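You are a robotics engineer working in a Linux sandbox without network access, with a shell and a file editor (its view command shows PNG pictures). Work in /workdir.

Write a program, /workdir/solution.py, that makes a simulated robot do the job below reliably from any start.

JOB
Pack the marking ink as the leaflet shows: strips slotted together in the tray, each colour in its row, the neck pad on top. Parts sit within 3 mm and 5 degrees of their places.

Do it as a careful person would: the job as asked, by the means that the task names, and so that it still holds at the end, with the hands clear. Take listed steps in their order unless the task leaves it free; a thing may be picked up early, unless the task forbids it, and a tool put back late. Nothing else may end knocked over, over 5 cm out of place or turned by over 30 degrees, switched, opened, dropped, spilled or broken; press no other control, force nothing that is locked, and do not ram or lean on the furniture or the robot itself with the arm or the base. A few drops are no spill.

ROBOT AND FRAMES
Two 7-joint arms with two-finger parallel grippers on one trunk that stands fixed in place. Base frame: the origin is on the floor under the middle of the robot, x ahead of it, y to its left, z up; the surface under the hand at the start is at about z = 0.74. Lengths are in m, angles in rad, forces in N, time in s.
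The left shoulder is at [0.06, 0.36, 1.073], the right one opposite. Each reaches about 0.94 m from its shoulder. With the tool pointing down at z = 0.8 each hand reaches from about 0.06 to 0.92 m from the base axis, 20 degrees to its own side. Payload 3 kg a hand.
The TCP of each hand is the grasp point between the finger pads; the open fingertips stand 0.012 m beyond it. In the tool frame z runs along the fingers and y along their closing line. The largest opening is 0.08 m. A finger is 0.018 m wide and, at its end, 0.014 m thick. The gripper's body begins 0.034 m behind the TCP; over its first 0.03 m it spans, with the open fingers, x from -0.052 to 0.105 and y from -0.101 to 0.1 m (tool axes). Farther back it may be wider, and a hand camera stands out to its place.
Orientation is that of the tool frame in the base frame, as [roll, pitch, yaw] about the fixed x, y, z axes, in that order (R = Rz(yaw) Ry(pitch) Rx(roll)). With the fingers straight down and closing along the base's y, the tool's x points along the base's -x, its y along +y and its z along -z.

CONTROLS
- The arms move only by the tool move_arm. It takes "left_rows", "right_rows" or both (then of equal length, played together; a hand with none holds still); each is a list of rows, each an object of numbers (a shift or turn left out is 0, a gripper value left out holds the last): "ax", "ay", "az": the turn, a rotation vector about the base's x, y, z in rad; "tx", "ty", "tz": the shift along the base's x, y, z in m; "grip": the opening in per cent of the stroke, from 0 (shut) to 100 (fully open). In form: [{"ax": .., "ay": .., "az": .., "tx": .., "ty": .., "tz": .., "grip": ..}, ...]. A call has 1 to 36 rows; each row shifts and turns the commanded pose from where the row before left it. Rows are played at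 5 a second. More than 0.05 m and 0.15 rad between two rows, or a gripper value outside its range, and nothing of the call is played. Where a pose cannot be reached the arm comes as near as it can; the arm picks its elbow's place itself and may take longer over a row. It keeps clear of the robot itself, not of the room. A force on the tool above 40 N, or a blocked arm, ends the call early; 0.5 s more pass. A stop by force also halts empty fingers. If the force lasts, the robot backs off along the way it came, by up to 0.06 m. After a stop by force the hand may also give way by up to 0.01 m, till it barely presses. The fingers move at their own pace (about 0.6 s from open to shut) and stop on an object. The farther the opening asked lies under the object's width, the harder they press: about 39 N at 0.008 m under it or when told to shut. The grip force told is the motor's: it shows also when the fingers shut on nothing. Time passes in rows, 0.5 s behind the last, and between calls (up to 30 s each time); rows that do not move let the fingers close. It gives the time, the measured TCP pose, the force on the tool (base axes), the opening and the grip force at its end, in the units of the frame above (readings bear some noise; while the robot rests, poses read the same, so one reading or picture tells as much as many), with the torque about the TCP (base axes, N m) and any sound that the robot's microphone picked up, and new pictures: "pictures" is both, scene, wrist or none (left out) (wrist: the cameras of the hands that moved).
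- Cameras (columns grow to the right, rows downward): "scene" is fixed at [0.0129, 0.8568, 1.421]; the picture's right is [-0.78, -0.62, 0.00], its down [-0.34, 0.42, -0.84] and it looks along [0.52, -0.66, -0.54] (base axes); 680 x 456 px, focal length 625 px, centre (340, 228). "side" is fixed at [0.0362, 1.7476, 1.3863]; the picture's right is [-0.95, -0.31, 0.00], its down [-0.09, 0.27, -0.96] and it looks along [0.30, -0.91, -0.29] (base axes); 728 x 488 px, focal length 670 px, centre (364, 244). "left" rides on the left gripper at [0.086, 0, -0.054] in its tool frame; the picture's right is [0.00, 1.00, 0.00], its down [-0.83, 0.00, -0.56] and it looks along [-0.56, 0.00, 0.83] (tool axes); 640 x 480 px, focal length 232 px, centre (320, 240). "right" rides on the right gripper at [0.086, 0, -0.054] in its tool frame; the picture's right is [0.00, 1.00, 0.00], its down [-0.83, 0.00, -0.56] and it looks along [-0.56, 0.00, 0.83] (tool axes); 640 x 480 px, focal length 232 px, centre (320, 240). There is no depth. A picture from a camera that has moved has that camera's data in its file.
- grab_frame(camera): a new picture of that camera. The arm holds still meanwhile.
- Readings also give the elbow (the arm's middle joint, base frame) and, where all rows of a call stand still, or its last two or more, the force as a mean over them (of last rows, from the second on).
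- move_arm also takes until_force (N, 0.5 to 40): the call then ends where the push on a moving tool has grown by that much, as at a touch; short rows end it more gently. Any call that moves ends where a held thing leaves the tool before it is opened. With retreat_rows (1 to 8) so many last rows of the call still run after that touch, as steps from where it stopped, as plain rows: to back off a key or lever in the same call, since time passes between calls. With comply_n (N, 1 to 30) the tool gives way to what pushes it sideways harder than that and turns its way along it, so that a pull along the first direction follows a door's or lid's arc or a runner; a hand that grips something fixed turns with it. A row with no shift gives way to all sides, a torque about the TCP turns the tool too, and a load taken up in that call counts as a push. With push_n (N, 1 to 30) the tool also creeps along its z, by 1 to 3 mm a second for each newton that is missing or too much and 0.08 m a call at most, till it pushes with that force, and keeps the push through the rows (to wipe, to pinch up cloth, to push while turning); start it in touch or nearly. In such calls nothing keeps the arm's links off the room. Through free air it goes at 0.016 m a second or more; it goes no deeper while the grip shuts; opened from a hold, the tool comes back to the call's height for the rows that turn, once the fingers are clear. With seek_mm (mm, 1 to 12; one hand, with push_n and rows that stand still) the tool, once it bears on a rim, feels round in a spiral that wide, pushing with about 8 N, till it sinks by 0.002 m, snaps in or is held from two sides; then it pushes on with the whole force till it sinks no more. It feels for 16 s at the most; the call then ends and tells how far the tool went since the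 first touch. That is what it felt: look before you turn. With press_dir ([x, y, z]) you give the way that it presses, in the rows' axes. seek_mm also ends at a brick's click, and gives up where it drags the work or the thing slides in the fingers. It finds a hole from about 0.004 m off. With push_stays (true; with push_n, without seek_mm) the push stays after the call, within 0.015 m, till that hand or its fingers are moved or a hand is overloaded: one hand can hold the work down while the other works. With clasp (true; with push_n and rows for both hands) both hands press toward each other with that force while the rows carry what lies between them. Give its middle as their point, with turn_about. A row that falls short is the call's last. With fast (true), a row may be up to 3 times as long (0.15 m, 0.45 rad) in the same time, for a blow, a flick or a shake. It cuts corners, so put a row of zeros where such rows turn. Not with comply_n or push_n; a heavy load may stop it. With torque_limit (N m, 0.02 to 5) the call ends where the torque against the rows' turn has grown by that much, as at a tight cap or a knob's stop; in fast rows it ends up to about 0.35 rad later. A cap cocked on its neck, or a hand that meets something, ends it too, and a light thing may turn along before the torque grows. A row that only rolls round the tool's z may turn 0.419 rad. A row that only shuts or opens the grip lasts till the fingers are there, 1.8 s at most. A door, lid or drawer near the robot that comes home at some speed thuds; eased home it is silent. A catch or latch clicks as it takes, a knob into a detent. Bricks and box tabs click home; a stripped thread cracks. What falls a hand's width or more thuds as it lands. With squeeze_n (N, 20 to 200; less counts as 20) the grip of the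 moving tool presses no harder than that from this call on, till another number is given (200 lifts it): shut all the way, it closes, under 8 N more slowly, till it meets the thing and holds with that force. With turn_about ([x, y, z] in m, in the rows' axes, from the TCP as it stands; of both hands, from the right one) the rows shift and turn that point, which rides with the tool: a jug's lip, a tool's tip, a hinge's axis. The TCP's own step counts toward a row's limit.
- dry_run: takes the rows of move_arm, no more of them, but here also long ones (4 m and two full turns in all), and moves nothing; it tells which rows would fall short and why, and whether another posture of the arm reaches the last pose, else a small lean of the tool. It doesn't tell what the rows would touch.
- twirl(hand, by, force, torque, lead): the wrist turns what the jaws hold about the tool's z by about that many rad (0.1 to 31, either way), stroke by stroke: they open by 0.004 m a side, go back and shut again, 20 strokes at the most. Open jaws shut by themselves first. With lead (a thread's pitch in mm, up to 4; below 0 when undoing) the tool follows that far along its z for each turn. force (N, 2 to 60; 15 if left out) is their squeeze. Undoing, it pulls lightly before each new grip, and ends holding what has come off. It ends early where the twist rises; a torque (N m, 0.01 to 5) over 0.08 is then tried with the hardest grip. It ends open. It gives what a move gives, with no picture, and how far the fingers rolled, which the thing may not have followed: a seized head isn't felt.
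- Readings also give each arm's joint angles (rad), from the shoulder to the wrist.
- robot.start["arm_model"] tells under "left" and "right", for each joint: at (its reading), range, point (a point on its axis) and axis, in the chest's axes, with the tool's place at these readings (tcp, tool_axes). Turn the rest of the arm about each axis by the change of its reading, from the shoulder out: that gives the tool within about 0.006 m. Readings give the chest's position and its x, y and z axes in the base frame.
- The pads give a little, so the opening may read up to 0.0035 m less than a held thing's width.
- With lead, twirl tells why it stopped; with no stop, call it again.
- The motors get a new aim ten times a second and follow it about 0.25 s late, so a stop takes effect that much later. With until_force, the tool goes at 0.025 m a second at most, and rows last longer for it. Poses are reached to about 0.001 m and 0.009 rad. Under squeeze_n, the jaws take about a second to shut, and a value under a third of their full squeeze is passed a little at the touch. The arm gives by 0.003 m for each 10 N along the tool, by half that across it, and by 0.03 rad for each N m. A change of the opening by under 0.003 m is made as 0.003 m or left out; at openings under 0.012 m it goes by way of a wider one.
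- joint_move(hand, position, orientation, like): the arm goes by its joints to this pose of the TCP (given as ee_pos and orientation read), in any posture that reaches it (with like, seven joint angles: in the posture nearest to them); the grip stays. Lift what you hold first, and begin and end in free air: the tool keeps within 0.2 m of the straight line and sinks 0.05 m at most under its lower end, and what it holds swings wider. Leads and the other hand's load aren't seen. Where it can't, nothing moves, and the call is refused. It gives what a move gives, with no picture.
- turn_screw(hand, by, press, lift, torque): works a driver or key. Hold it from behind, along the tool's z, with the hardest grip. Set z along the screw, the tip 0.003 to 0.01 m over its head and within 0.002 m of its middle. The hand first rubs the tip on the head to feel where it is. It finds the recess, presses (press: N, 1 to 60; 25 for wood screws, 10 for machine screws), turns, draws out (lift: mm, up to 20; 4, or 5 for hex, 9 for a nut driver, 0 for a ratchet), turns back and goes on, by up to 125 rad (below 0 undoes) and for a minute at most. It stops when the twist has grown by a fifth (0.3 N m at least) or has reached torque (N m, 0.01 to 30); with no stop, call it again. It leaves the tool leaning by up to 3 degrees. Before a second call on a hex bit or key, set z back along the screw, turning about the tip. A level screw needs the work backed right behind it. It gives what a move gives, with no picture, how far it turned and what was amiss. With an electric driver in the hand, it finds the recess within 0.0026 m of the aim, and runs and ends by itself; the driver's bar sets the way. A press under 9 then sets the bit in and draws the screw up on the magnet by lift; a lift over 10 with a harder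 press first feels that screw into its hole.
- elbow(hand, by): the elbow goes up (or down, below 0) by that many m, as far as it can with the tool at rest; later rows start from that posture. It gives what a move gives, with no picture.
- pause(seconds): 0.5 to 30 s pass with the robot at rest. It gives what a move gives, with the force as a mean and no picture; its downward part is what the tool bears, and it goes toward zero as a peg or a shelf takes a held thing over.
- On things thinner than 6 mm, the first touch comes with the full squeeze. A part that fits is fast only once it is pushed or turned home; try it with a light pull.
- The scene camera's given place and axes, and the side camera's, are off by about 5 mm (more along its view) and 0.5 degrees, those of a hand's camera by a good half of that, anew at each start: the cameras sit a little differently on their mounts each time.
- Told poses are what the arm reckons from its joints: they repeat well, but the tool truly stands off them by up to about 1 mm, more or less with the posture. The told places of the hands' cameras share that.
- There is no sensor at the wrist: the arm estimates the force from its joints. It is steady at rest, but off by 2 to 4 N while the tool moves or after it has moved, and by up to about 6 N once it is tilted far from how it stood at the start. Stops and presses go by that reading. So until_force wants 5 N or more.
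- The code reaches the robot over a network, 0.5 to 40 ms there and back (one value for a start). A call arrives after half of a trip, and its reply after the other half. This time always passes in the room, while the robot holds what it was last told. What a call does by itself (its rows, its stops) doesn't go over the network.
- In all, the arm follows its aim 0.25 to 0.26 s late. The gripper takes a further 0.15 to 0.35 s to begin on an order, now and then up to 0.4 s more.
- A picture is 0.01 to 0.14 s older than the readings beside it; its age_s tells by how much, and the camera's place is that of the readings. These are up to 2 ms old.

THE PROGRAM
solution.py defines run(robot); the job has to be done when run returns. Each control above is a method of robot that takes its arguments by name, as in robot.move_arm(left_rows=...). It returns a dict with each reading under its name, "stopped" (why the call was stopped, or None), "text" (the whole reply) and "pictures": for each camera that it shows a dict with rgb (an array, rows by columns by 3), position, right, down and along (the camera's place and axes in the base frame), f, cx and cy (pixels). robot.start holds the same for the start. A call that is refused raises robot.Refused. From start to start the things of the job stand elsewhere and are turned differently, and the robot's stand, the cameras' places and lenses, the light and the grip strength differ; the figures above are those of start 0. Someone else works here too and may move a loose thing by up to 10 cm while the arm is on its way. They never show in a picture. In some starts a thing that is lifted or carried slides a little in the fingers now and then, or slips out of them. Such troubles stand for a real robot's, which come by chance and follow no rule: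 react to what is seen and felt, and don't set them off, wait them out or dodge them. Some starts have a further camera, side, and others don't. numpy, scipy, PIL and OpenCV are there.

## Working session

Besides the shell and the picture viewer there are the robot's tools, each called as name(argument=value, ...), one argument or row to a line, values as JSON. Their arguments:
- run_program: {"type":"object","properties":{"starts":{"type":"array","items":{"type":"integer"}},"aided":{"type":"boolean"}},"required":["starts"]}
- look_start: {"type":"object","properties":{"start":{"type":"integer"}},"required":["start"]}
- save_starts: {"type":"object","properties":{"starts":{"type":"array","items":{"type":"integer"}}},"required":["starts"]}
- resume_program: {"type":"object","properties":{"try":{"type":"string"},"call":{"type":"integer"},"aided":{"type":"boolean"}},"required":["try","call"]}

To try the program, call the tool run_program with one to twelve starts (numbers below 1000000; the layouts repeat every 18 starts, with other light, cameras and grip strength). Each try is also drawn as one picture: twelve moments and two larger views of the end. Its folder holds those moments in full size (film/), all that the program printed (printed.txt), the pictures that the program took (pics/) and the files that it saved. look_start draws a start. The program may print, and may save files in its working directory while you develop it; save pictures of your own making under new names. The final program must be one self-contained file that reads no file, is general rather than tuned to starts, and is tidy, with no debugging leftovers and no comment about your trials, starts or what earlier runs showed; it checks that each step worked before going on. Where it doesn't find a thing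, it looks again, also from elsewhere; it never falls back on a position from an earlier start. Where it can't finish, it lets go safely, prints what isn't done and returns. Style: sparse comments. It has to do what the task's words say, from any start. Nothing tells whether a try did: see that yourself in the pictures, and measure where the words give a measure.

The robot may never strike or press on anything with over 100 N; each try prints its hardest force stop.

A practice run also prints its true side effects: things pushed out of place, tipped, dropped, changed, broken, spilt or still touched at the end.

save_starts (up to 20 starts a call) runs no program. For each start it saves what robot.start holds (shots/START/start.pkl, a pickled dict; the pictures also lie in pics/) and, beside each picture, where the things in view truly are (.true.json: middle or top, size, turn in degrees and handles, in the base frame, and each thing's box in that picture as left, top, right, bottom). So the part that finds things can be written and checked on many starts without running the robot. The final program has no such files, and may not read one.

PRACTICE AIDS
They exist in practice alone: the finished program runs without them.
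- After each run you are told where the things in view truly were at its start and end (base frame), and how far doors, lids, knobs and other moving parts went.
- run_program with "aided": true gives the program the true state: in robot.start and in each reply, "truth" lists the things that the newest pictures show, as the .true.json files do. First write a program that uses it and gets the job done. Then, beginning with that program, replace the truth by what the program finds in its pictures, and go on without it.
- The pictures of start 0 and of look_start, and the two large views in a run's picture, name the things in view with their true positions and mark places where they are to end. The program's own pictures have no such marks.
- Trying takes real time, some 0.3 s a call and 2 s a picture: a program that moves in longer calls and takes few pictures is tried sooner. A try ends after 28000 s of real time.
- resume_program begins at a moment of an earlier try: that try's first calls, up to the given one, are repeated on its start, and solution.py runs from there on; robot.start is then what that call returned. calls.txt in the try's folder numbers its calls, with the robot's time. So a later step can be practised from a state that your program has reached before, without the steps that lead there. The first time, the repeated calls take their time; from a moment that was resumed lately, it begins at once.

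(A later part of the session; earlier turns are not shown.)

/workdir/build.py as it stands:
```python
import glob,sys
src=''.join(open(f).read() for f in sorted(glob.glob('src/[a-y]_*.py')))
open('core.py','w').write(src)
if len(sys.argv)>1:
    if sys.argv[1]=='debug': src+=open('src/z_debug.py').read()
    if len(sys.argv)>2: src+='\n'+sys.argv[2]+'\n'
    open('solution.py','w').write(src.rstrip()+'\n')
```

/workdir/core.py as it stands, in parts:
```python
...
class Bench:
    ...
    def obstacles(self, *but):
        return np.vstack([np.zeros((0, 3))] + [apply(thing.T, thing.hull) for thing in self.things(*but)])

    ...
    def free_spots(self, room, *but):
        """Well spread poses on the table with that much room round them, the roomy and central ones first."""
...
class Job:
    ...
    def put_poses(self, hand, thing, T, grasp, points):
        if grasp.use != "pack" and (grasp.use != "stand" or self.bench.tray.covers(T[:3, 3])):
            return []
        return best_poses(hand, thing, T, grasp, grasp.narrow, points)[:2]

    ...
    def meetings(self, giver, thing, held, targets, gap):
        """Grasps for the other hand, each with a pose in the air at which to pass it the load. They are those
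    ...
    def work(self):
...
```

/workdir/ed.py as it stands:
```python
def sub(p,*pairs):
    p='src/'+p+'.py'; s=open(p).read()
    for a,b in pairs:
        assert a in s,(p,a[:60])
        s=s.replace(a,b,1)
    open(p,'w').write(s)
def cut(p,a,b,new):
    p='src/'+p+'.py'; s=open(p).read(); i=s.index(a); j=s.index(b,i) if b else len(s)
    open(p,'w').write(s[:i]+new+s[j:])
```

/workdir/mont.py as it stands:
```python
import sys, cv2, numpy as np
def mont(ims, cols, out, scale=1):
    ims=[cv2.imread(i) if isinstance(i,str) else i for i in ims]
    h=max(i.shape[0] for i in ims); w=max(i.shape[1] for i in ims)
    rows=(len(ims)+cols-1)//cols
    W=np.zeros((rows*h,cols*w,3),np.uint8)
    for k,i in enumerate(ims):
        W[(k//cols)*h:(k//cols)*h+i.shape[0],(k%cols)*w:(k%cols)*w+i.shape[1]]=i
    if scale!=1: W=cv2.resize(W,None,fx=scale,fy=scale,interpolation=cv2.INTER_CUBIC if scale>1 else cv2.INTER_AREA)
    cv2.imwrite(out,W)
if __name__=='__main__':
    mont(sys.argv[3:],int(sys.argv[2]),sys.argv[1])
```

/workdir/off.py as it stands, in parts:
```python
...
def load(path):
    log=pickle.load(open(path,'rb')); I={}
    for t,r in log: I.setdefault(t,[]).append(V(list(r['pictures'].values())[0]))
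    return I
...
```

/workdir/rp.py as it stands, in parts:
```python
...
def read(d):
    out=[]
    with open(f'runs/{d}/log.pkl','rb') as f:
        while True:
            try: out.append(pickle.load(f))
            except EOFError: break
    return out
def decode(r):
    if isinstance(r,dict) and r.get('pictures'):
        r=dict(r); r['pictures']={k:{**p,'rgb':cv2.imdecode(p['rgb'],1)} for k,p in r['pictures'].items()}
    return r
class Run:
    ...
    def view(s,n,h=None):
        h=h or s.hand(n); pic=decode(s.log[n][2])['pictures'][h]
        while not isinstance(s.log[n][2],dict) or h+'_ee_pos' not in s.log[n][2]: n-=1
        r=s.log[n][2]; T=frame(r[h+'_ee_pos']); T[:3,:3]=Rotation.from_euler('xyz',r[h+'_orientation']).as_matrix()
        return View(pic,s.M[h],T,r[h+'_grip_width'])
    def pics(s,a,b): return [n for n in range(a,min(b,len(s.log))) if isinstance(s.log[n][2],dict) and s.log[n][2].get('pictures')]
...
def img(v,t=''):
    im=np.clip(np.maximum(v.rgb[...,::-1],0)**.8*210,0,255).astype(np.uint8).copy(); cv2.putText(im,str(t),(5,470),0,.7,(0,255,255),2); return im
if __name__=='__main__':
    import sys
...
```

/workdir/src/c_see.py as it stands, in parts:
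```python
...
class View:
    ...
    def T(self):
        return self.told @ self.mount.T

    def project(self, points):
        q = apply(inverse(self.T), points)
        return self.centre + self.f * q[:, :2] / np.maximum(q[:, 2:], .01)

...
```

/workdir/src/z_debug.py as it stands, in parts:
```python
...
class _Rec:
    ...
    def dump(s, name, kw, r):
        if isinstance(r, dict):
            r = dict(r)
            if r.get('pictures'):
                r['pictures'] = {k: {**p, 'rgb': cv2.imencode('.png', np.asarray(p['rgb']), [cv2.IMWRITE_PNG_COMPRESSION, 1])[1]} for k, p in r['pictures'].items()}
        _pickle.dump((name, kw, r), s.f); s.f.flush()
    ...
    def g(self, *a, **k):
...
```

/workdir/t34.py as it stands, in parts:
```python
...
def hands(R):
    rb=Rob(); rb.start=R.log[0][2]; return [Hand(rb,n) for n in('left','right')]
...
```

```bash
cd /workdir && python build.py && cat > replay.py <<'E'
from rp import *
class Halt(BaseException): pass
class Replay:
    class Refused(Exception): pass
    def __init__(s,d,upto):
        s.log=read(d); s.n=0; s.upto=upto; s.start=decode(s.log[0][2])
    def __getattr__(s,name):
        if name.startswith('__'): raise AttributeError(name)
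        def call(**kw):
            s.n+=1
            if s.n>s.upto: raise Halt
            nm,k,r=s.log[s.n]; assert nm==name,(s.n,nm,name)
            if isinstance(r,str): raise s.Refused(r)
            return decode(r)
        return call
def replay(d,upto):
    job=Job(Replay(d,upto))
    try: job.work()
    except Halt: pass
    for h in job.hands: h.robot=None; h.reply={k:v for k,v in h.reply.items() if k!='pictures'}
    return job
if __name__=='__main__':
    import sys
    pickle.dump(replay(sys.argv[1],int(sys.argv[2])),open('job.pkl','wb'))
E
time python replay.py 024_start209 191 && cat > t70.py <<'E'
from rp import *
j=pickle.load(open('job.pkl','rb')); b=j.bench; h=j.hands[1]; th=h.load; g=h.grasp
print(th.name,g.cost,g.use,g.T.round(2))
stage=next(s for s in b.stages if not all(p.part for p in s)); targets=[b.tray.T@p.at for p in stage if not p.part]
rests=j.rests(th,targets); print(len(targets),[T[:2,3].round(2) for T in rests])
pts=b.obstacles()
print([len(j.put_poses(h,th,T,g,pts)) for T in targets+rests])
spots=b.free_spots(th.room,th); print(len(spots),[k for k,T in enumerate(spots[:60]) if j.put_poses(h,th,T,g,pts)])
print(len(j.meetings(h,th,g,targets+rests,.01)))
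E
python t70.py
```

```text
blue bottle 2.7 pack [[-0.22  0.    0.98 -0.  ]
 [ 0.    1.    0.    0.  ]
 [-0.98  0.   -0.22  0.09]
 [ 0.    0.    0.    1.  ]]
1 [array([ 0.49, -0.02]), array([0.44, 0.02]), array([ 0.43, -0.04]), array([ 0.55, -0.02]), array([0.38, 0.01]), array([ 0.37, -0.05])]
[0, 0, 0, 0, 0, 0, 0]
97 []
0
real	0m32.714s
user	0m34.494s
sys	0m1.034s
```

```bash
cd /workdir && cat > t71.py <<'E'
from rp import *
j=pickle.load(open('job.pkl','rb')); b=j.bench; th=j.hands[1].load
stage=next(s for s in b.stages if not all(p.part for p in s)); targets=[b.tray.T@p.at for p in stage if not p.part]
rests=j.rests(th,targets); pts=b.obstacles(); spots=b.free_spots(th.room,th)
for g in th.grasps:
    print('%.2f %s z%.3f xz%.2f'%(g.cost/2,g.use,g.T[2,3],g.T[2,0]),[(sum(bool(j.put_poses(h,th,T,g,pts)) for T in spots[:24]),sum(bool(j.put_poses(h,th,T,g,pts)) for T in rests),len(j.meetings(h,th,g,targets+rests,.01)),len(j.meetings(h,th,g,targets,.014))) for h in j.hands])
E
time python t71.py
```

```text
0.00 pack z0.088 xz0.00 [(21, 6, 10, 10), (22, 6, 10, 10)]
0.12 pack z0.088 xz-0.12 [(22, 6, 12, 12), (22, 6, 12, 12)]
0.15 pack z0.088 xz0.15 [(22, 6, 13, 13), (22, 6, 13, 13)]
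0.30 pack z0.088 xz0.30 [(23, 6, 11, 7), (23, 6, 11, 7)]
0.42 pack z0.088 xz0.41 [(23, 6, 5, 5), (23, 6, 5, 5)]
0.60 pack z0.088 xz0.56 [(23, 6, 8, 6), (23, 6, 8, 6)]
0.60 pack z0.088 xz-0.56 [(20, 6, 2, 2), (21, 6, 2, 2)]
0.80 pack z0.088 xz0.72 [(23, 6, 5, 1), (23, 6, 5, 1)]
0.80 pack z0.088 xz-0.72 [(15, 6, 0, 0), (20, 6, 0, 0)]
1.00 pack z0.088 xz-0.84 [(13, 6, 0, 0), (18, 6, 0, 0)]
1.20 pack z0.088 xz0.93 [(15, 6, 0, 0), (19, 6, 0, 0)]
1.20 pack z0.088 xz-0.93 [(0, 0, 0, 0), (0, 0, 0, 0)]
1.35 pack z0.089 xz0.98 [(15, 6, 0, 0), (19, 6, 0, 0)]
1.35 pack z0.089 xz-0.98 [(0, 0, 0, 0), (0, 0, 0, 0)]
1.57 pack z0.088 xz1.00 [(0, 0, 2, 2), (0, 0, 2, 2)]
1.57 pack z0.088 xz-1.00 [(0, 0, 0, 0), (0, 0, 0, 0)]
1.57 stand z0.035 xz1.00 [(0, 0, 2, 0), (0, 0, 2, 0)]
1.57 stand z0.035 xz-1.00 [(0, 0, 9, 8), (0, 0, 9, 8)]
2.00 stand z0.010 xz0.91 [(0, 0, 32, 28), (0, 0, 32, 28)]
2.30 stand z0.009 xz0.75 [(0, 0, 22, 17), (0, 0, 22, 18)]
real	2m12.097s
user	2m7.402s
sys	0m4.855s
```

```bash
cd /workdir && for d in src_v*; do echo $d; grep -n "for lean in (0, .12" $d/b_things.py | cut -c1-160; done; sed -n '/def step/,/return True/p' src_v5/f_job.py | head -30; ls; cat t58.py | head -40
```

```text
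src_v1
src_v2
153:              for lean in (0, .12, -.15, -.3, -.42, -.6, .6, -.8, .8, 1, -1.2, 1.2, -1.35, 1.35, -1.57, 1.57)]
src_v3
169:              for lean in (0, .12, -.15, -.3, -.42, -.6, .6, -.8, .8, 1, -1.2, 1.2, -1.35, 1.35, -1.57, 1.57)]
src_v4
169:              for lean in (0, .12, -.15, -.3, -.42, -.6, .6, -.8, .8, 1, -1.2, 1.2, -1.35, 1.35, -1.57, 1.57)]
src_v5
173:              for lean in (0, .12, -.15, -.3, -.42, -.6, .6, -.8, .8, 1, -1.2, 1.2, -1.35, 1.35, -1.57, 1.57)]
    def step(self, places):
        """Bring one part to one of these places, or a step nearer to that; tells whether it is packed."""
        bench = self.bench
        things = self.next_things(places[0].name)
        targets = [bench.tray.T @ place.at for place in places if place.name == things[0].name]
        if plan := self.choose(things, targets):
            self.pick(plan)
            hand, index, T = plan.hand, plan.index, plan.put @ inverse(plan.grasp.T)
        elif plan := self.choose(things):
            rests = self.rests(plan.thing, targets)
            self.pick(plan)
            hand, index, T = self.bring(targets + rests)
        else:
            self.make_room(things[0])
            return False
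        if index >= len(targets):
            self.set_down(hand, T)
            return False
        view = self.put(hand, T, bench.tray)
        if not self.seated(hand, places[index], plan.thing, view):
            raise Trouble(f"the {plan.thing.name} does not sit right")
        places[index].part = plan.thing
        for stray in [thing for thing in bench.strays if thing.tint == "card"][:1]:
            self.survey(stray.middle[:2])
        return True
build.py
calL0.npy
collect1.py
collect2.py
core.py
ed.py
eps.py
job.pkl
joints.npy
lay.py
layouts.pkl
mont.py
off.py
offl.py
p1.py
p2.py
pics
plot.py
probe.py
replay.py
rp.py
runs
shots
solution.py
src
src_v1
src_v2
src_v3
src_v4
src_v5
start0
strays.pkl
summ.sh
t1.py
t10.py
t11.py
t12.py
t2.py
t20.py
t21.py
t22.py
t23.py
t24.py
t25.py
t26.py
t27.py
t28.py
t29.py
t3.py
t30.py
t31.py
t32.py
t33.py
t34.py
t35.py
t36.py
t37.py
t38.pkl
t38.py
t39.py
t4.py
t40.py
t41.py
t42.py
t43.py
t44.py
t45.py
t5.py
t50.py
t51.py
t52.py
t53.py
t54.py
t55.py
t56.py
t57.py
t58.py
t6.py
t60.py
t61.py
t62.py
t63.py
t64.py
t7.py
t70.py
t71.py
t8.py
t9.py
v
# offline: plan every layout through
from offl import *
import multiprocessing as mp
def one(k):
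    B=copy.deepcopy(LAY[k]); j=job_for(B); out=[]; worst=0
    for stage in B.stages:
        while places:=[p for p in stage if not p.part]:
            th=j.next_things(places[0].name); tg=[B.tray.T@p.at for p in places]
            p=j.choose(th,tg)
            if not p:
                p=j.choose(th); r=p and j.rests(p.thing,tg); out.append(places[0].name[:3]+(':relay' if r else ':FAIL')); i=0
                if not p: return k,out
            else: i=p.index; worst=max(worst,p.grasp.cost+p.hand.strain(p.pick)+p.hand.strain(p.put))
            j.active=p.hand; B.remove(p.thing); places[i].part=p.thing
    return k,out,round(float(worst),1)
if __name__=='__main__':
    with mp.Pool(2) as p: print(p.map(one,range(18),1))
```

```bash
cd /workdir && (timeout 550 python offl.py > o1.txt 2>&1 &) ; sleep 3; python - <<'E'
from ed import *
sub('b_things',("for lean in (0, .12, -.15, -.3, -.42, -.6, .6, -.8, .8, 1, -1.2, 1.2, -1.35, 1.35, -1.57, 1.57)]","for lean in (0, .12, -.15, -.3, -.42, -.6, .6, -.8, .8, 1, -1.2, -1.35, -1.57)]"))
E
python build.py; timeout 540 python offl.py > o2.txt 2>&1; wc -l o1.txt o2.txt; diff <(sed 's/ [0-9]*s$//' o1.txt) <(sed 's/ [0-9]*s$//' o2.txt) | cut -c1-120 | head -50
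```

```text
  24 o1.txt
  24 o2.txt
  48 total
```

```bash
cd /workdir && sed -n 88,175p src/z_debug.py | cut -c1-220; cat build.py; cat summ.sh
```

```text
        _say(_tb.format_exc()); raise
    _say('END', _R[0].n, _R[0].clock)

# forced drops for stress tests: _DROPS = {kind: chance}
_DROPS, _MAX, _UPTO, _SKIP = {}, 3, 99, ()
_RNG, _COUNT, _WHEN, _FRESH = [None], [0], [0], [True]
_pick, _go, _step = Job.pick, Hand.go, Job.step
def _pick2(job, plan):
    if _RNG[0] is None: _RNG[0] = np.random.default_rng(int(np.asarray(_R[0].start['pictures']['left']['rgb']).sum()))
    _WHEN[0] = 0
    if (_FRESH[0] or plan.thing.name == 'neck pad') and _COUNT[0] < _MAX and _RNG[0].random() < _DROPS.get(plan.thing.name.split()[1], 0) and not job.bench.strays:
        _WHEN[0] = 1 if _RNG[0].random() < .55 else 2
    _FRESH[0] = False
    if _FORCE[0] and _WHEN[0] and 'bottle' in plan.thing.name:
        _WHEN[0] = 0; _pick(job, plan); hand = plan.hand; _COUNT[0] += 1
        spot = next(T for T in job.bench.free_spots(.11) + job.bench.free_spots(.07) if hand.strain(tool(T[:3, 3] + (0, 0, .15))) < 1)
        job.move(hand, tool(spot[:3, 3] + (0, 0, .15), hand.coordinates(hand.aim)[5], .5)); hand.grip(.05)
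        _say('   sound FORCED DROP', _R[0].n); raise Trouble('forced drop')
    return _pick(job, plan)
def _go2(hand, *goals, **k):
    if hand.load and _WHEN[0]:
        _WHEN[0] -= 1
        if not _WHEN[0]:
            _COUNT[0] += 1
            poses = [hand.aim]
            for goal in goals: poses += hand.between(poses[-1], goal) + [goal]
            rows = hand.rows(poses)[:33]; j = int(min(len(rows) - 1, 10) * _RNG[0].random()); rows[j]['grip'] = hand.grasp.width / .0008 + 20
            _say('   sound FORCED DROP', _R[0].n, hand.load.name, j, len(rows))
            hand.send(rows[:j + 3]); hand.aim = hand.T
            raise Trouble('forced drop')
    return _go(hand, *goals, **k)
def _step2(job, places):
    if len(job.bench.packed) >= _UPTO:
        job.bench.stages = [s for s in job.bench.stages if all(p.part for p in s)]; return True
    r = _step(job, places)
    _FRESH[0] = _FRESH[0] or r
    return r
Job.pick, Hand.go, Job.step = _pick2, _go2, _step2

# force a push or a wipe on a lying bottle, once for each bottle
_FORCE = [None]
_choose = Job.choose
def _choose2(job, things, targets=None, **k):
    if _FORCE[0] and len(things) and any(t.astray for t in things) and not getattr(job, 'forced', 0) == _COUNT[0]:
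        job.forced = _COUNT[0]; st = next(t for t in things if t.astray); ly = Bottle.lying
        Bottle.lying = lambda s: (*ly(s)[:3], *([[], ly(s)[4]] if _COUNT[0] % 2 else [ly(s)[3], []]))
        _say('   sound FORCE MOVE', _COUNT[0] % 2, _b(st))
        try: r = job.drag(st, 0)
        finally: Bottle.lying = ly
        if r: raise Trouble('forced drop')
    return _choose(job, things, targets, **k)
Job.choose = _choose2
for _n in ('push', 'wipe'): _wrap(Hand, _n, lambda s, r, start, way: 'SHOVE way %s' % _v(way))

_SLIDE = [0]
_seize = Hand.seize
def _seize2(hand, thing, grasp, pose):
    if _SLIDE[0] and not thing.astray and not any(h is not hand and h.load for h in _JOB[0].hands) and _RNG[0].random() < _SLIDE[0] and len(_SLIDE) < 4:
        d = .004 if thing.name == 'neck pad' else _RNG[0].uniform(.007, .013); _SLIDE.append(1)
        _say('   sound FORCED SLIDE', _R[0].n, thing.name, '%.1f' % (d * 1000))
        _go(hand, moved(hand.aim, dz=d)); pose = moved(pose, dz=d)
    return _seize(hand, thing, grasp, pose)
Hand.seize = _seize2
_JOB = [None]; _init = Job.__init__
def _init2(job, robot): _init(job, robot); _JOB[0] = job
Job.__init__ = _init2
_wrap(Job, 'put', lambda *a, **k: None)

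# forced errors of the tray's pose before a put
_BIAS = [0]
_refresh3 = Bench.refresh
def _refresh4(s, thing, view, within):
    _refresh3(s, thing, view, within)
    if _BIAS[0] and thing is s.tray and s.held and len(_BIAS) < 5 and _RNG[0].random() < _BIAS[0]:
        a = _RNG[0].uniform(0, 6.28); _BIAS.append(1); thing.T = thing.T @ flat(.0038 * np.cos(a), .0038 * np.sin(a), 0)
        _say('   sound FORCED BIAS', _R[0].n, s.held.name, '%.0f' % np.degrees(a))
Bench.refresh = _refresh4
import glob,sys
src=''.join(open(f).read() for f in sorted(glob.glob('src/[a-y]_*.py')))
open('core.py','w').write(src)
if len(sys.argv)>1:
    if sys.argv[1]=='debug': src+=open('src/z_debug.py').read()
    if len(sys.argv)>2: src+='\n'+sys.argv[2]+'\n'
    open('solution.py','w').write(src.rstrip()+'\n')
#!/bin/bash
for d in runs/$1_start${4:-*}; do echo "--- $d $(tail -1 $d/dbg.txt | cut -c1-100) $(cat $d/printed.txt | head -1 | cut -c1-70)"; grep -E "TROUBLE|seated.*False|RELAY|HANDOVER|SHOVE|stop:|sound|odd|Error|refused" $d/dbg.txt | grep -v "forced drop\|thud" | sed "s/!! TROUBLE/!!/; s/   sound //; s/ survey odd://; s/hand_over HANDOVER from/HO/; s/ moved \[[^]]*\]//; s/set_down //; s/['()]//g; s/, / /g" | cut -c1-${2:-130} | head -${3:-8}; done
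```

```bash
cd /workdir && python build.py debug "_DROPS={'bottle':.35}; _MAX=3"
```

```text
(no output)
```

run_program(
  starts=[218,219,220,221,222,223,226,228],
  aided=true,
)

```text
start 218: the program ran to its end; ended at 607 s after 294 calls; force stops 0; side effects: none; picture: runs/025_start218/film.png
truly, at the start (base frame, m): bottle tray middle [0.733, 0.082, 0.775], turned -87.0 degrees; long strip middle [0.775, 0.384, 0.785], turned -85.0 degrees; long strip middle [0.815, 0.387, 0.785], turned -85.0 degrees; short strip middle [0.656, 0.373, 0.785], turned -85.0 degrees; short strip middle [0.696, 0.377, 0.785], turned -85.0 degrees; short strip middle [0.736, 0.38, 0.785], turned -85.0 degrees; black marking ink bottle middle [0.466, -0.072, 0.788], turned -43.0 degrees; black marking ink bottle middle [0.763, -0.214, 0.788], turned -179.0 degrees; black marking ink bottle middle [0.476, -0.171, 0.788], turned 8.0 degrees; blue marking ink bottle middle [0.853, 0.051, 0.788], turned 23.0 degrees; blue marking ink bottle middle [0.531, 0.012, 0.788], turned -134.0 degrees; blue marking ink bottle middle [0.567, -0.246, 0.788], turned -170.0 degrees; red marking ink bottle middle [0.668, -0.092, 0.788], turned 23.0 degrees; red marking ink bottle middle [0.593, -0.121, 0.788], turned 21.0 degrees; red marking ink bottle middle [0.918, -0.154, 0.788], turned 88.0 degrees; green marking ink bottle middle [0.665, -0.171, 0.788], turned -39.0 degrees
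truly, at the end (base frame, m): bottle tray middle [0.736, 0.081, 0.775], turned -87.0 degrees; long strip middle [0.713, 0.08, 0.777], turned -87.0 degrees; long strip middle [0.759, 0.083, 0.777], turned -87.0 degrees; short strip middle [0.733, 0.128, 0.777], turned 4.0 degrees; short strip middle [0.736, 0.082, 0.777], turned 4.0 degrees; short strip middle [0.738, 0.034, 0.777], turned 4.0 degrees; black marking ink bottle middle [0.733, 0.152, 0.792], turned -17.0 degrees; black marking ink bottle middle [0.78, 0.154, 0.792], turned -131.0 degrees; black marking ink bottle middle [0.685, 0.148, 0.792], turned 41.0 degrees; blue marking ink bottle middle [0.787, 0.007, 0.824], turned -24.0 degrees; blue marking ink bottle middle [0.688, 0.102, 0.792], turned -138.0 degrees; blue marking ink bottle middle [0.782, 0.107, 0.792], turned -167.0 degrees; red marking ink bottle middle [0.668, -0.092, 0.788], turned 23.0 degrees; red marking ink bottle middle [0.593, -0.121, 0.788], turned 21.0 degrees; red marking ink bottle middle [0.918, -0.154, 0.788], turned 88.0 degrees; green marking ink bottle middle [0.665, -0.171, 0.788], turned -39.0 degrees
Stopped, since the blue bottle is not where it was. Not packed: 1 x blue bottle, 3 x red bottle, 3 x green bottle, 1 x neck pad

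start 219: the program ran to its end; ended at 677 s after 338 calls; force stops 0; side effects: none; picture: runs/025_start219/film.png
truly, at the start (base frame, m): bottle tray middle [0.747, 0.008, 0.775], turned 91.0 degrees; long strip middle [0.756, 0.256, 0.785], turned -101.0 degrees; long strip middle [0.795, 0.248, 0.785], turned -101.0 degrees; short strip middle [0.638, 0.278, 0.785], turned -101.0 degrees; short strip middle [0.677, 0.271, 0.785], turned -101.0 degrees; short strip middle [0.717, 0.263, 0.785], turned -101.0 degrees; black marking ink bottle middle [0.819, -0.318, 0.788], turned 95.0 degrees; black marking ink bottle middle [0.468, -0.314, 0.788], turned -71.0 degrees; black marking ink bottle middle [0.663, -0.312, 0.788], turned 111.0 degrees; blue marking ink bottle middle [0.754, -0.222, 0.788], turned -138.0 degrees; blue marking ink bottle middle [0.682, -0.396, 0.788], turned -55.0 degrees; blue marking ink bottle middle [0.441, -0.146, 0.788], turned 95.0 degrees; red marking ink bottle middle [0.584, -0.161, 0.788], turned 175.0 degrees; red marking ink bottle middle [0.515, -0.155, 0.788], turned 156.0 degrees; red marking ink bottle middle [0.416, -0.233, 0.788], turned 112.0 degrees; green marking ink bottle middle [0.825, -0.235, 0.788], turned 32.0 degrees
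truly, at the end (base frame, m): bottle tray middle [0.749, 0.008, 0.775], turned 92.0 degrees; long strip middle [0.773, 0.01, 0.777], turned -88.0 degrees; long strip middle [0.726, 0.008, 0.777], turned -88.0 degrees; short strip middle [0.751, -0.038, 0.777], turned -178.0 degrees; short strip middle [0.749, 0.009, 0.777], turned 2.0 degrees; short strip middle [0.748, 0.056, 0.777], turned 2.0 degrees; black marking ink bottle middle [0.747, 0.08, 0.792], turned -174.0 degrees; black marking ink bottle middle [0.702, 0.078, 0.792], turned -47.0 degrees; black marking ink bottle middle [0.795, 0.08, 0.792], turned -139.0 degrees; blue marking ink bottle middle [0.748, 0.033, 0.792], turned -106.0 degrees; blue marking ink bottle middle [0.797, 0.033, 0.792], turned 143.0 degrees; blue marking ink bottle middle [0.702, 0.03, 0.792], turned 104.0 degrees; red marking ink bottle middle [0.751, -0.017, 0.792], turned -161.0 degrees; red marking ink bottle middle [0.703, -0.017, 0.792], turned -179.0 degrees; red marking ink bottle middle [0.796, -0.015, 0.792], turned 136.0 degrees; green marking ink bottle middle [0.799, -0.062, 0.792], turned 71.0 degrees

start 220: the program ran to its end; ended at 720 s after 364 calls; force stops 0; side effects: none; picture: runs/025_start220/film.png
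truly, at the start (base frame, m): bottle tray middle [0.557, -0.044, 0.775], turned -84.0 degrees; long strip middle [0.451, 0.238, 0.785], turned -63.0 degrees; long strip middle [0.487, 0.256, 0.785], turned -63.0 degrees; short strip middle [0.344, 0.184, 0.785], turned -63.0 degrees; short strip middle [0.379, 0.202, 0.785], turned -63.0 degrees; short strip middle [0.415, 0.22, 0.785], turned -63.0 degrees; black marking ink bottle middle [0.688, -0.032, 0.788], turned -136.0 degrees; black marking ink bottle middle [0.516, -0.275, 0.788], turned 121.0 degrees; black marking ink bottle middle [0.62, -0.207, 0.788], turned -74.0 degrees; blue marking ink bottle middle [0.68, -0.117, 0.788], turned -78.0 degrees; blue marking ink bottle middle [0.512, -0.349, 0.788], turned -15.0 degrees; blue marking ink bottle middle [0.549, -0.205, 0.788], turned 22.0 degrees; red marking ink bottle middle [0.63, -0.449, 0.788], turned -136.0 degrees; red marking ink bottle middle [0.44, -0.301, 0.788], turned -5.0 degrees; red marking ink bottle middle [0.447, -0.417, 0.788], turned 86.0 degrees; green marking ink bottle middle [0.691, -0.2, 0.788], turned -10.0 degrees
truly, at the end (base frame, m): bottle tray middle [0.555, -0.043, 0.775], turned -85.0 degrees; long strip middle [0.531, -0.045, 0.777], turned -85.0 degrees; long strip middle [0.578, -0.041, 0.777], turned -85.0 degrees; short strip middle [0.559, -0.09, 0.777], turned 5.0 degrees; short strip middle [0.551, 0.004, 0.777], turned 5.0 degrees; short strip middle [0.555, -0.043, 0.777], turned 6.0 degrees; black marking ink bottle middle [0.598, 0.031, 0.792], turned -139.0 degrees; black marking ink bottle middle [0.547, 0.029, 0.792], turned 52.0 degrees; black marking ink bottle middle [0.504, 0.021, 0.792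], turned 126.0 degrees; blue marking ink bottle middle [0.6, -0.015, 0.792], turned -51.0 degrees; blue marking ink bottle middle [0.507, -0.025, 0.792], turned 20.0 degrees; blue marking ink bottle middle [0.55, -0.017, 0.792], turned 52.0 degrees; red marking ink bottle middle [0.603, -0.064, 0.792], turned -79.0 degrees; red marking ink bottle middle [0.557, -0.067, 0.792], turned 37.0 degrees; red marking ink bottle middle [0.51, -0.071, 0.792], turned 144.0 degrees; green marking ink bottle middle [0.562, -0.113, 0.792], turned 3.0 degrees

start 221: the program ran to its end; ended at 589 s after 303 calls; force stops 0; side effects: none; picture: runs/025_start221/film.png
truly, at the start (base frame, m): bottle tray middle [0.676, 0.041, 0.775], turned 96.0 degrees; long strip middle [0.697, 0.312, 0.785], turned -67.0 degrees; long strip middle [0.734, 0.327, 0.785], turned -67.0 degrees; short strip middle [0.586, 0.266, 0.785], turned -67.0 degrees; short strip middle [0.623, 0.281, 0.785], turned -67.0 degrees; short strip middle [0.66, 0.297, 0.785], turned -67.0 degrees; black marking ink bottle middle [0.645, -0.132, 0.788], turned 112.0 degrees; black marking ink bottle middle [0.67, -0.319, 0.788], turned -17.0 degrees; black marking ink bottle middle [0.853, -0.301, 0.788], turned -100.0 degrees; blue marking ink bottle middle [0.755, -0.155, 0.788], turned -22.0 degrees; blue marking ink bottle middle [0.737, -0.427, 0.788], turned 49.0 degrees; blue marking ink bottle middle [0.402, -0.138, 0.788], turned 113.0 degrees; red marking ink bottle middle [0.577, -0.195, 0.788], turned -2.0 degrees; red marking ink bottle middle [0.443, -0.336, 0.788], turned -72.0 degrees; red marking ink bottle middle [0.573, -0.332, 0.788], turned -129.0 degrees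; green marking ink bottle middle [0.59, -0.45, 0.788], turned -103.0 degrees
truly, at the end (base frame, m): bottle tray middle [0.678, 0.04, 0.775], turned 96.0 degrees; long strip middle [0.655, 0.039, 0.777], turned -84.0 degrees; long strip middle [0.702, 0.044, 0.777], turned -84.0 degrees; short strip middle [0.673, 0.087, 0.777], turned 6.0 degrees; short strip middle [0.678, 0.041, 0.777], turned 6.0 degrees; short strip middle [0.683, -0.006, 0.777], turned 6.0 degrees; black marking ink bottle middle [0.624, 0.107, 0.792], turned 125.0 degrees; black marking ink bottle middle [0.672, 0.111, 0.792], turned 12.0 degrees; black marking ink bottle middle [0.718, 0.118, 0.792], turned -49.0 degrees; blue marking ink bottle middle [0.676, 0.066, 0.792], turned 14.0 degrees; blue marking ink bottle middle [0.721, 0.07, 0.792], turned -149.0 degrees; blue marking ink bottle middle [0.629, 0.059, 0.792], turned 127.0 degrees; red marking ink bottle middle [0.634, 0.012, 0.792], turned 4.0 degrees; red marking ink bottle middle [0.727, 0.023, 0.792], turned -28.0 degrees; red marking ink bottle middle [0.681, 0.018, 0.792], turned -78.0 degrees; green marking ink bottle middle [0.686, -0.029, 0.792], turned -45.0 degrees

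start 222: the program ran to its end; ended at 746 s after 380 calls; force stops 0; side effects: none; picture: runs/025_start222/film.png
truly, at the start (base frame, m): bottle tray middle [0.582, 0.04, 0.775], turned -91.0 degrees; long strip middle [0.504, 0.272, 0.785], turned -89.0 degrees; long strip middle [0.544, 0.273, 0.785], turned -89.0 degrees; short strip middle [0.384, 0.269, 0.785], turned -89.0 degrees; short strip middle [0.424, 0.27, 0.785], turned -89.0 degrees; short strip middle [0.464, 0.271, 0.785], turned -89.0 degrees; black marking ink bottle middle [0.64, -0.181, 0.788], turned 89.0 degrees; black marking ink bottle middle [0.483, -0.38, 0.788], turned -173.0 degrees; black marking ink bottle middle [0.389, -0.125, 0.788], turned 103.0 degrees; blue marking ink bottle middle [0.499, -0.153, 0.788], turned -124.0 degrees; blue marking ink bottle middle [0.7, -0.249, 0.788], turned 74.0 degrees; blue marking ink bottle middle [0.435, -0.304, 0.788], turned -86.0 degrees; red marking ink bottle middle [0.573, -0.241, 0.788], turned -36.0 degrees; red marking ink bottle middle [0.737, 0.084, 0.788], turned 30.0 degrees; red marking ink bottle middle [0.687, -0.443, 0.788], turned -172.0 degrees; green marking ink bottle middle [0.37, -0.269, 0.788], turned 157.0 degrees
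truly, at the end (base frame, m): bottle tray middle [0.584, 0.039, 0.775], turned -92.0 degrees; long strip middle [0.561, 0.039, 0.777], turned -92.0 degrees; long strip middle [0.608, 0.037, 0.777], turned -92.0 degrees; short strip middle [0.584, -0.009, 0.777], turned 178.0 degrees; short strip middle [0.586, 0.085, 0.777], turned -1.0 degrees; short strip middle [0.584, 0.038, 0.777], turned -1.0 degrees; black marking ink bottle middle [0.539, 0.108, 0.792], turned 118.0 degrees; black marking ink bottle middle [0.587, 0.108, 0.792], turned -130.0 degrees; black marking ink bottle middle [0.633, 0.107, 0.792], turned 131.0 degrees; blue marking ink bottle middle [0.586, 0.061, 0.792], turned -103.0 degrees; blue marking ink bottle middle [0.537, 0.064, 0.792], turned 110.0 degrees; blue marking ink bottle middle [0.633, 0.061, 0.792], turned 18.0 degrees; red marking ink bottle middle [0.537, 0.016, 0.792], turned -6.0 degrees; red marking ink bottle middle [0.585, 0.014, 0.792], turned 6.0 degrees; red marking ink bottle middle [0.631, 0.013, 0.792], turned -112.0 degrees; green marking ink bottle middle [0.583, -0.031, 0.792], turned 178.0 degrees

start 223: the program ran to its end; ended at 732 s after 368 calls; force stops 0; side effects: none; picture: runs/025_start223/film.png
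truly, at the start (base frame, m): bottle tray middle [0.586, 0.184, 0.775], turned 43.0 degrees; long strip middle [0.563, 0.423, 0.785], turned -83.0 degrees; long strip middle [0.603, 0.427, 0.785], turned -83.0 degrees; short strip middle [0.444, 0.409, 0.785], turned -83.0 degrees; short strip middle [0.484, 0.413, 0.785], turned -83.0 degrees; short strip middle [0.523, 0.418, 0.785], turned -83.0 degrees; black marking ink bottle middle [0.752, -0.054, 0.788], turned -125.0 degrees; black marking ink bottle middle [0.806, -0.169, 0.788], turned 95.0 degrees; black marking ink bottle middle [0.719, -0.148, 0.788], turned -157.0 degrees; blue marking ink bottle middle [0.641, 0.011, 0.788], turned 89.0 degrees; blue marking ink bottle middle [0.459, -0.027, 0.788], turned 109.0 degrees; blue marking ink bottle middle [0.337, -0.133, 0.788], turned -144.0 degrees; red marking ink bottle middle [0.626, -0.289, 0.788], turned -174.0 degrees; red marking ink bottle middle [0.56, -0.101, 0.788], turned -87.0 degrees; red marking ink bottle middle [0.46, -0.141, 0.788], turned 165.0 degrees; green marking ink bottle middle [0.581, 0.001, 0.788], turned 94.0 degrees
truly, at the end (base frame, m): bottle tray middle [0.587, 0.183, 0.775], turned 42.0 degrees; long strip middle [0.603, 0.166, 0.777], turned -138.0 degrees; long strip middle [0.571, 0.2, 0.777], turned 42.0 degrees; short strip middle [0.622, 0.215, 0.777], turned -48.0 degrees; short strip middle [0.587, 0.182, 0.777], turned -48.0 degrees; short strip middle [0.552, 0.151, 0.777], turned -48.0 degrees; black marking ink bottle middle [0.608, 0.264, 0.792], turned -135.0 degrees; black marking ink bottle middle [0.638, 0.232, 0.792], turned 144.0 degrees; black marking ink bottle middle [0.67, 0.194, 0.792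], turned 42.0 degrees; blue marking ink bottle middle [0.603, 0.198, 0.792], turned 116.0 degrees; blue marking ink bottle middle [0.573, 0.234, 0.792], turned 152.0 degrees; blue marking ink bottle middle [0.636, 0.164, 0.792], turned -66.0 degrees; red marking ink bottle middle [0.601, 0.133, 0.792], turned -98.0 degrees; red marking ink bottle middle [0.538, 0.202, 0.792], turned -45.0 degrees; red marking ink bottle middle [0.57, 0.168, 0.792], turned -146.0 degrees; green marking ink bottle middle [0.567, 0.101, 0.792], turned 129.0 degrees

start 226: the program ran to its end; ended at 1419 s after 645 calls; force stops 1, the hardest at 40 N; side effects: none; picture: runs/025_start226/film.png
truly, at the start (base frame, m): bottle tray middle [0.78, 0.053, 0.775], turned 118.0 degrees; long strip middle [0.713, 0.327, 0.785], turned -116.0 degrees; long strip middle [0.749, 0.31, 0.785], turned -116.0 degrees; short strip middle [0.605, 0.379, 0.785], turned -116.0 degrees; short strip middle [0.641, 0.362, 0.785], turned -116.0 degrees; short strip middle [0.677, 0.344, 0.785], turned -116.0 degrees; black marking ink bottle middle [0.873, -0.283, 0.788], turned 135.0 degrees; black marking ink bottle middle [0.823, -0.414, 0.788], turned -171.0 degrees; black marking ink bottle middle [0.756, -0.144, 0.788], turned -7.0 degrees; blue marking ink bottle middle [0.803, -0.341, 0.788], turned -81.0 degrees; blue marking ink bottle middle [0.52, -0.194, 0.788], turned 118.0 degrees; blue marking ink bottle middle [0.504, -0.286, 0.788], turned 87.0 degrees; red marking ink bottle middle [0.689, -0.415, 0.788], turned -11.0 degrees; red marking ink bottle middle [0.485, -0.054, 0.788], turned 134.0 degrees; red marking ink bottle middle [0.739, -0.248,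 0.788], turned 148.0 degrees; green marking ink bottle middle [0.845, -0.12, 0.788], turned 151.0 degrees
truly, at the end (base frame, m): bottle tray middle [0.781, 0.052, 0.775], turned 117.0 degrees; long strip middle [0.76, 0.041, 0.777], turned 117.0 degrees; long strip middle [0.802, 0.062, 0.777], turned 117.0 degrees; short strip middle [0.76, 0.094, 0.777], turned -153.0 degrees; short strip middle [0.782, 0.052, 0.777], turned -153.0 degrees; short strip middle [0.803, 0.009, 0.777], turned -153.0 degrees; black marking ink bottle middle [0.751, 0.114, 0.792], turned -176.0 degrees; black marking ink bottle middle [0.793, 0.136, 0.792], turned -23.0 degrees; black marking ink bottle middle [0.707, 0.093, 0.792], turned 21.0 degrees; blue marking ink bottle middle [0.77, 0.073, 0.792], turned -39.0 degrees; blue marking ink bottle middle [0.729, 0.052, 0.792], turned 145.0 degrees; blue marking ink bottle middle [0.813, 0.094, 0.792], turned 121.0 degrees; red marking ink bottle middle [0.793, 0.03, 0.792], turned 159.0 degrees; red marking ink bottle middle [0.835, 0.052, 0.792], turned -5.0 degrees; red marking ink bottle middle [0.75, 0.009, 0.792], turned -148.0 degrees; green marking ink bottle middle [0.857, 0.011, 0.792], turned 35.0 degrees

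start 228: the program ran to its end; ended at 723 s after 362 calls; force stops 0; side effects: none; picture: runs/025_start228/film.png
truly, at the start (base frame, m): bottle tray middle [0.645, 0.154, 0.775], turned -124.0 degrees; long strip middle [0.629, 0.393, 0.785], turned -125.0 degrees; long strip middle [0.662, 0.37, 0.785], turned -125.0 degrees; short strip middle [0.531, 0.462, 0.785], turned -125.0 degrees; short strip middle [0.564, 0.439, 0.785], turned -125.0 degrees; short strip middle [0.597, 0.416, 0.785], turned -125.0 degrees; black marking ink bottle middle [0.807, 0.001, 0.788], turned 62.0 degrees; black marking ink bottle middle [0.592, -0.185, 0.788], turned -71.0 degrees; black marking ink bottle middle [0.52, -0.29, 0.788], turned 57.0 degrees; blue marking ink bottle middle [0.765, -0.122, 0.788], turned -18.0 degrees; blue marking ink bottle middle [0.516, -0.074, 0.788], turned -124.0 degrees; blue marking ink bottle middle [0.41, -0.254, 0.788], turned -44.0 degrees; red marking ink bottle middle [0.686, -0.016, 0.788], turned -130.0 degrees; red marking ink bottle middle [0.433, -0.092, 0.788], turned -170.0 degrees; red marking ink bottle middle [0.36, -0.092, 0.788], turned -154.0 degrees; green marking ink bottle middle [0.366, 0.004, 0.788], turned 132.0 degrees
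truly, at the end (base frame, m): bottle tray middle [0.646, 0.153, 0.775], turned -124.0 degrees; long strip middle [0.627, 0.166, 0.777], turned -124.0 degrees; long strip middle [0.666, 0.14, 0.777], turned 56.0 degrees; short strip middle [0.62, 0.114, 0.777], turned 146.0 degrees; short strip middle [0.646, 0.153, 0.777], turned 146.0 degrees; short strip middle [0.673, 0.193, 0.777], turned 146.0 degrees; black marking ink bottle middle [0.725, 0.184, 0.792], turned 140.0 degrees; black marking ink bottle middle [0.648, 0.238, 0.792], turned -38.0 degrees; black marking ink bottle middle [0.687, 0.212, 0.792], turned 103.0 degrees; blue marking ink bottle middle [0.659, 0.173, 0.792], turned -22.0 degrees; blue marking ink bottle middle [0.621, 0.198, 0.792], turned -68.0 degrees; blue marking ink bottle middle [0.699, 0.144, 0.792], turned 29.0 degrees; red marking ink bottle middle [0.595, 0.16, 0.792], turned -89.0 degrees; red marking ink bottle middle [0.672, 0.107, 0.792], turned -97.0 degrees; red marking ink bottle middle [0.633, 0.133, 0.792], turned 172.0 degrees; green marking ink bottle middle [0.569, 0.122, 0.792], turned -165.0 degrees
```

```bash
cd /workdir && ./summ.sh 025 150 40 218; ./summ.sh 025 150 40 226
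```

```text
--- runs/025_start218 END 294 607.2 Stopped, since the blue bottle is not where it was. Not packed: 1 x bl
117 220s RELAY 0.4400,-0.0700,0.7400,37.5
FORCED DROP 157 blue bottle 5 14
180 347s [blue  [0.787 0.007 0.824] -24.0 100] seen blu0.787,0.014!z0.792,t0,h0
!! 182 352.7 step the blue bottle is not where it was
203 400s [blue  [0.787 0.007 0.824] -24.0 100] seen blu0.787,0.014!z0.792,t0,h0
!! 205 406.1 step the blue bottle is not where it was
225 450s [blue  [0.787 0.007 0.824] -24.0 100] seen blu0.787,0.014!z0.792,t0,h0
!! 227 456.7 step the blue bottle is not where it was
247 498s [blue  [0.787 0.007 0.824] -24.0 100] seen blu0.787,0.014!z0.792,t0,h0
!! 249 505.8 step the blue bottle is not where it was
269 551s [blue  [0.787 0.007 0.824] -24.0 100] seen blu0.787,0.014!z0.792,t0,h0
!! 271 556.3 step the blue bottle is not where it was
291 597s [blue  [0.787 0.007 0.824] -24.0 100] seen blu0.787,0.014!z0.792,t0,h0
!! 293 602.8 step the blue bottle is not where it was
--- runs/025_start226 END 645 1419.0 
   stop: 78 151.5 stopped in row 11 left hand: the held thing left the tool; the commanded pose is now the measured 
!! 78 151.5 put stopped in row 11 left hand: the held thing left the tool; the commanded pose is now the measured one
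103 200s [short [0.753 0.211 0.748] -159.0 101] seen sho0.753,0.211!z0.749,t101,h-69
108 220s wipe SHOVE way [26.8 64.7 -0.0]
131 267s [short [0.784 0.261 0.748] -146.0 101] seen sho0.783,0.260!z0.749,t101,h-56
131 267s drag SHOVE True 0.4 {}
131 267s make_room RELAY room for sho0.753,0.211!z0.749,t101,h-69
136 287s wipe SHOVE way [40.0 0.0 -0.0]
160 341s [short [0.786 0.26 0.741] -145.0 90] seen sho0.786,0.260!z0.742,t88,h-55
160 341s drag SHOVE True 0 {}
160 341s make_room RELAY room for sho0.783,0.260!z0.749,t101,h-56
165 357s wipe SHOVE way [37.0 15.3 -0.0]
188 402s [short [0.81 0.268 0.741] -145.0 90] seen sho0.809,0.268!z0.743,t88,h-55
188 402s drag SHOVE True 0 {}
188 402s make_room RELAY room for sho0.786,0.260!z0.742,t88,h-55
   stop: 193 422.8 stopped in row 1 left hand: the force on the tool passed its limit at 40 N the readings are from 
!! 193 422.8 step the fingers did not close on the short strip
217 470s [short [0.823 0.253 0.741] -145.0 90] seen sho0.823,0.254!z0.742,t88,h-55
222 488s wipe SHOVE way [-40.0 0.0 0.0]
245 534s [short [0.784 0.251 0.741] -147.0 90] seen sho0.784,0.251!z0.742,t88,h-57
245 534s drag SHOVE True 0.4 {}
245 534s make_room RELAY room for sho0.823,0.254!z0.742,t88,h-55
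250 551s wipe SHOVE way [40.0 0.0 -0.0]
273 598s [short [0.812 0.251 0.741] -148.0 90] seen sho0.812,0.252!z0.742,t88,h-58
273 598s drag SHOVE True 0 {}
273 598s make_room RELAY room for sho0.784,0.251!z0.742,t88,h-57
278 615s wipe SHOVE way [-37.0 15.3 0.0]
301 660s [short [0.779 0.261 0.741] -152.0 90] seen sho0.779,0.261!z0.742,t89,h-62
301 660s drag SHOVE True 0.4 {}
301 660s make_room RELAY room for sho0.812,0.252!z0.742,t88,h-58
322 710s HO left s0.22 c0.53 h141 cost 3.0 true [0.5 0.2 0.6] tilt 91
337 735s HO right s0.78 c0.01 h468 cost 0.0 true [0.0 0.2 1.4] tilt 60
343 750s RELAY 0.5930,0.3951,0.7520,73.6
FORCED DROP 372 black bottle 2 4
395 859s [black [0.889 -0.401 0.76] 102.0 90] seen bla0.889,-0.401!z0.761,t91,h12
417 916s RELAY 0.6650,-0.0850,0.7400,22.5
417 916s make_room RELAY room for bla0.889,-0.401!z0.761,t91,h12
439 970s HO right s0.16 c0.70 h84 cost 0.0 true [-0.0 -0.1 0.2] tilt 44
FORCED DROP 472 blue bottle 1 4
478 1049s [] seen 
```

```bash
cd /workdir && python - <<'E'
from rp import *
R=Run('025_start218'); ns=R.pics(158,183); print(ns)
ims=[]
for n in ns[4:]:
    v=R.view(n); im=img(v,n); 
    p=v.project(np.array([[.787,.007,.80]]))
    p=np.array(p[0] if isinstance(p,tuple) else p).ravel()[:2].astype(int)
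    x,y=np.clip(p[0]-70,0,500),np.clip(p[1]-70,0,340)
    c=cv2.resize(im[y:y+140,x:x+140],(280,280),interpolation=cv2.INTER_CUBIC); cv2.putText(c,str(n),(5,270),0,.7,(0,255,255),2); ims.append(c)
mont(ims,4,'v/a.png')
E
```

```text
[159, 160, 162, 163, 166, 168, 170, 172, 174, 176, 178, 180, 182]
```

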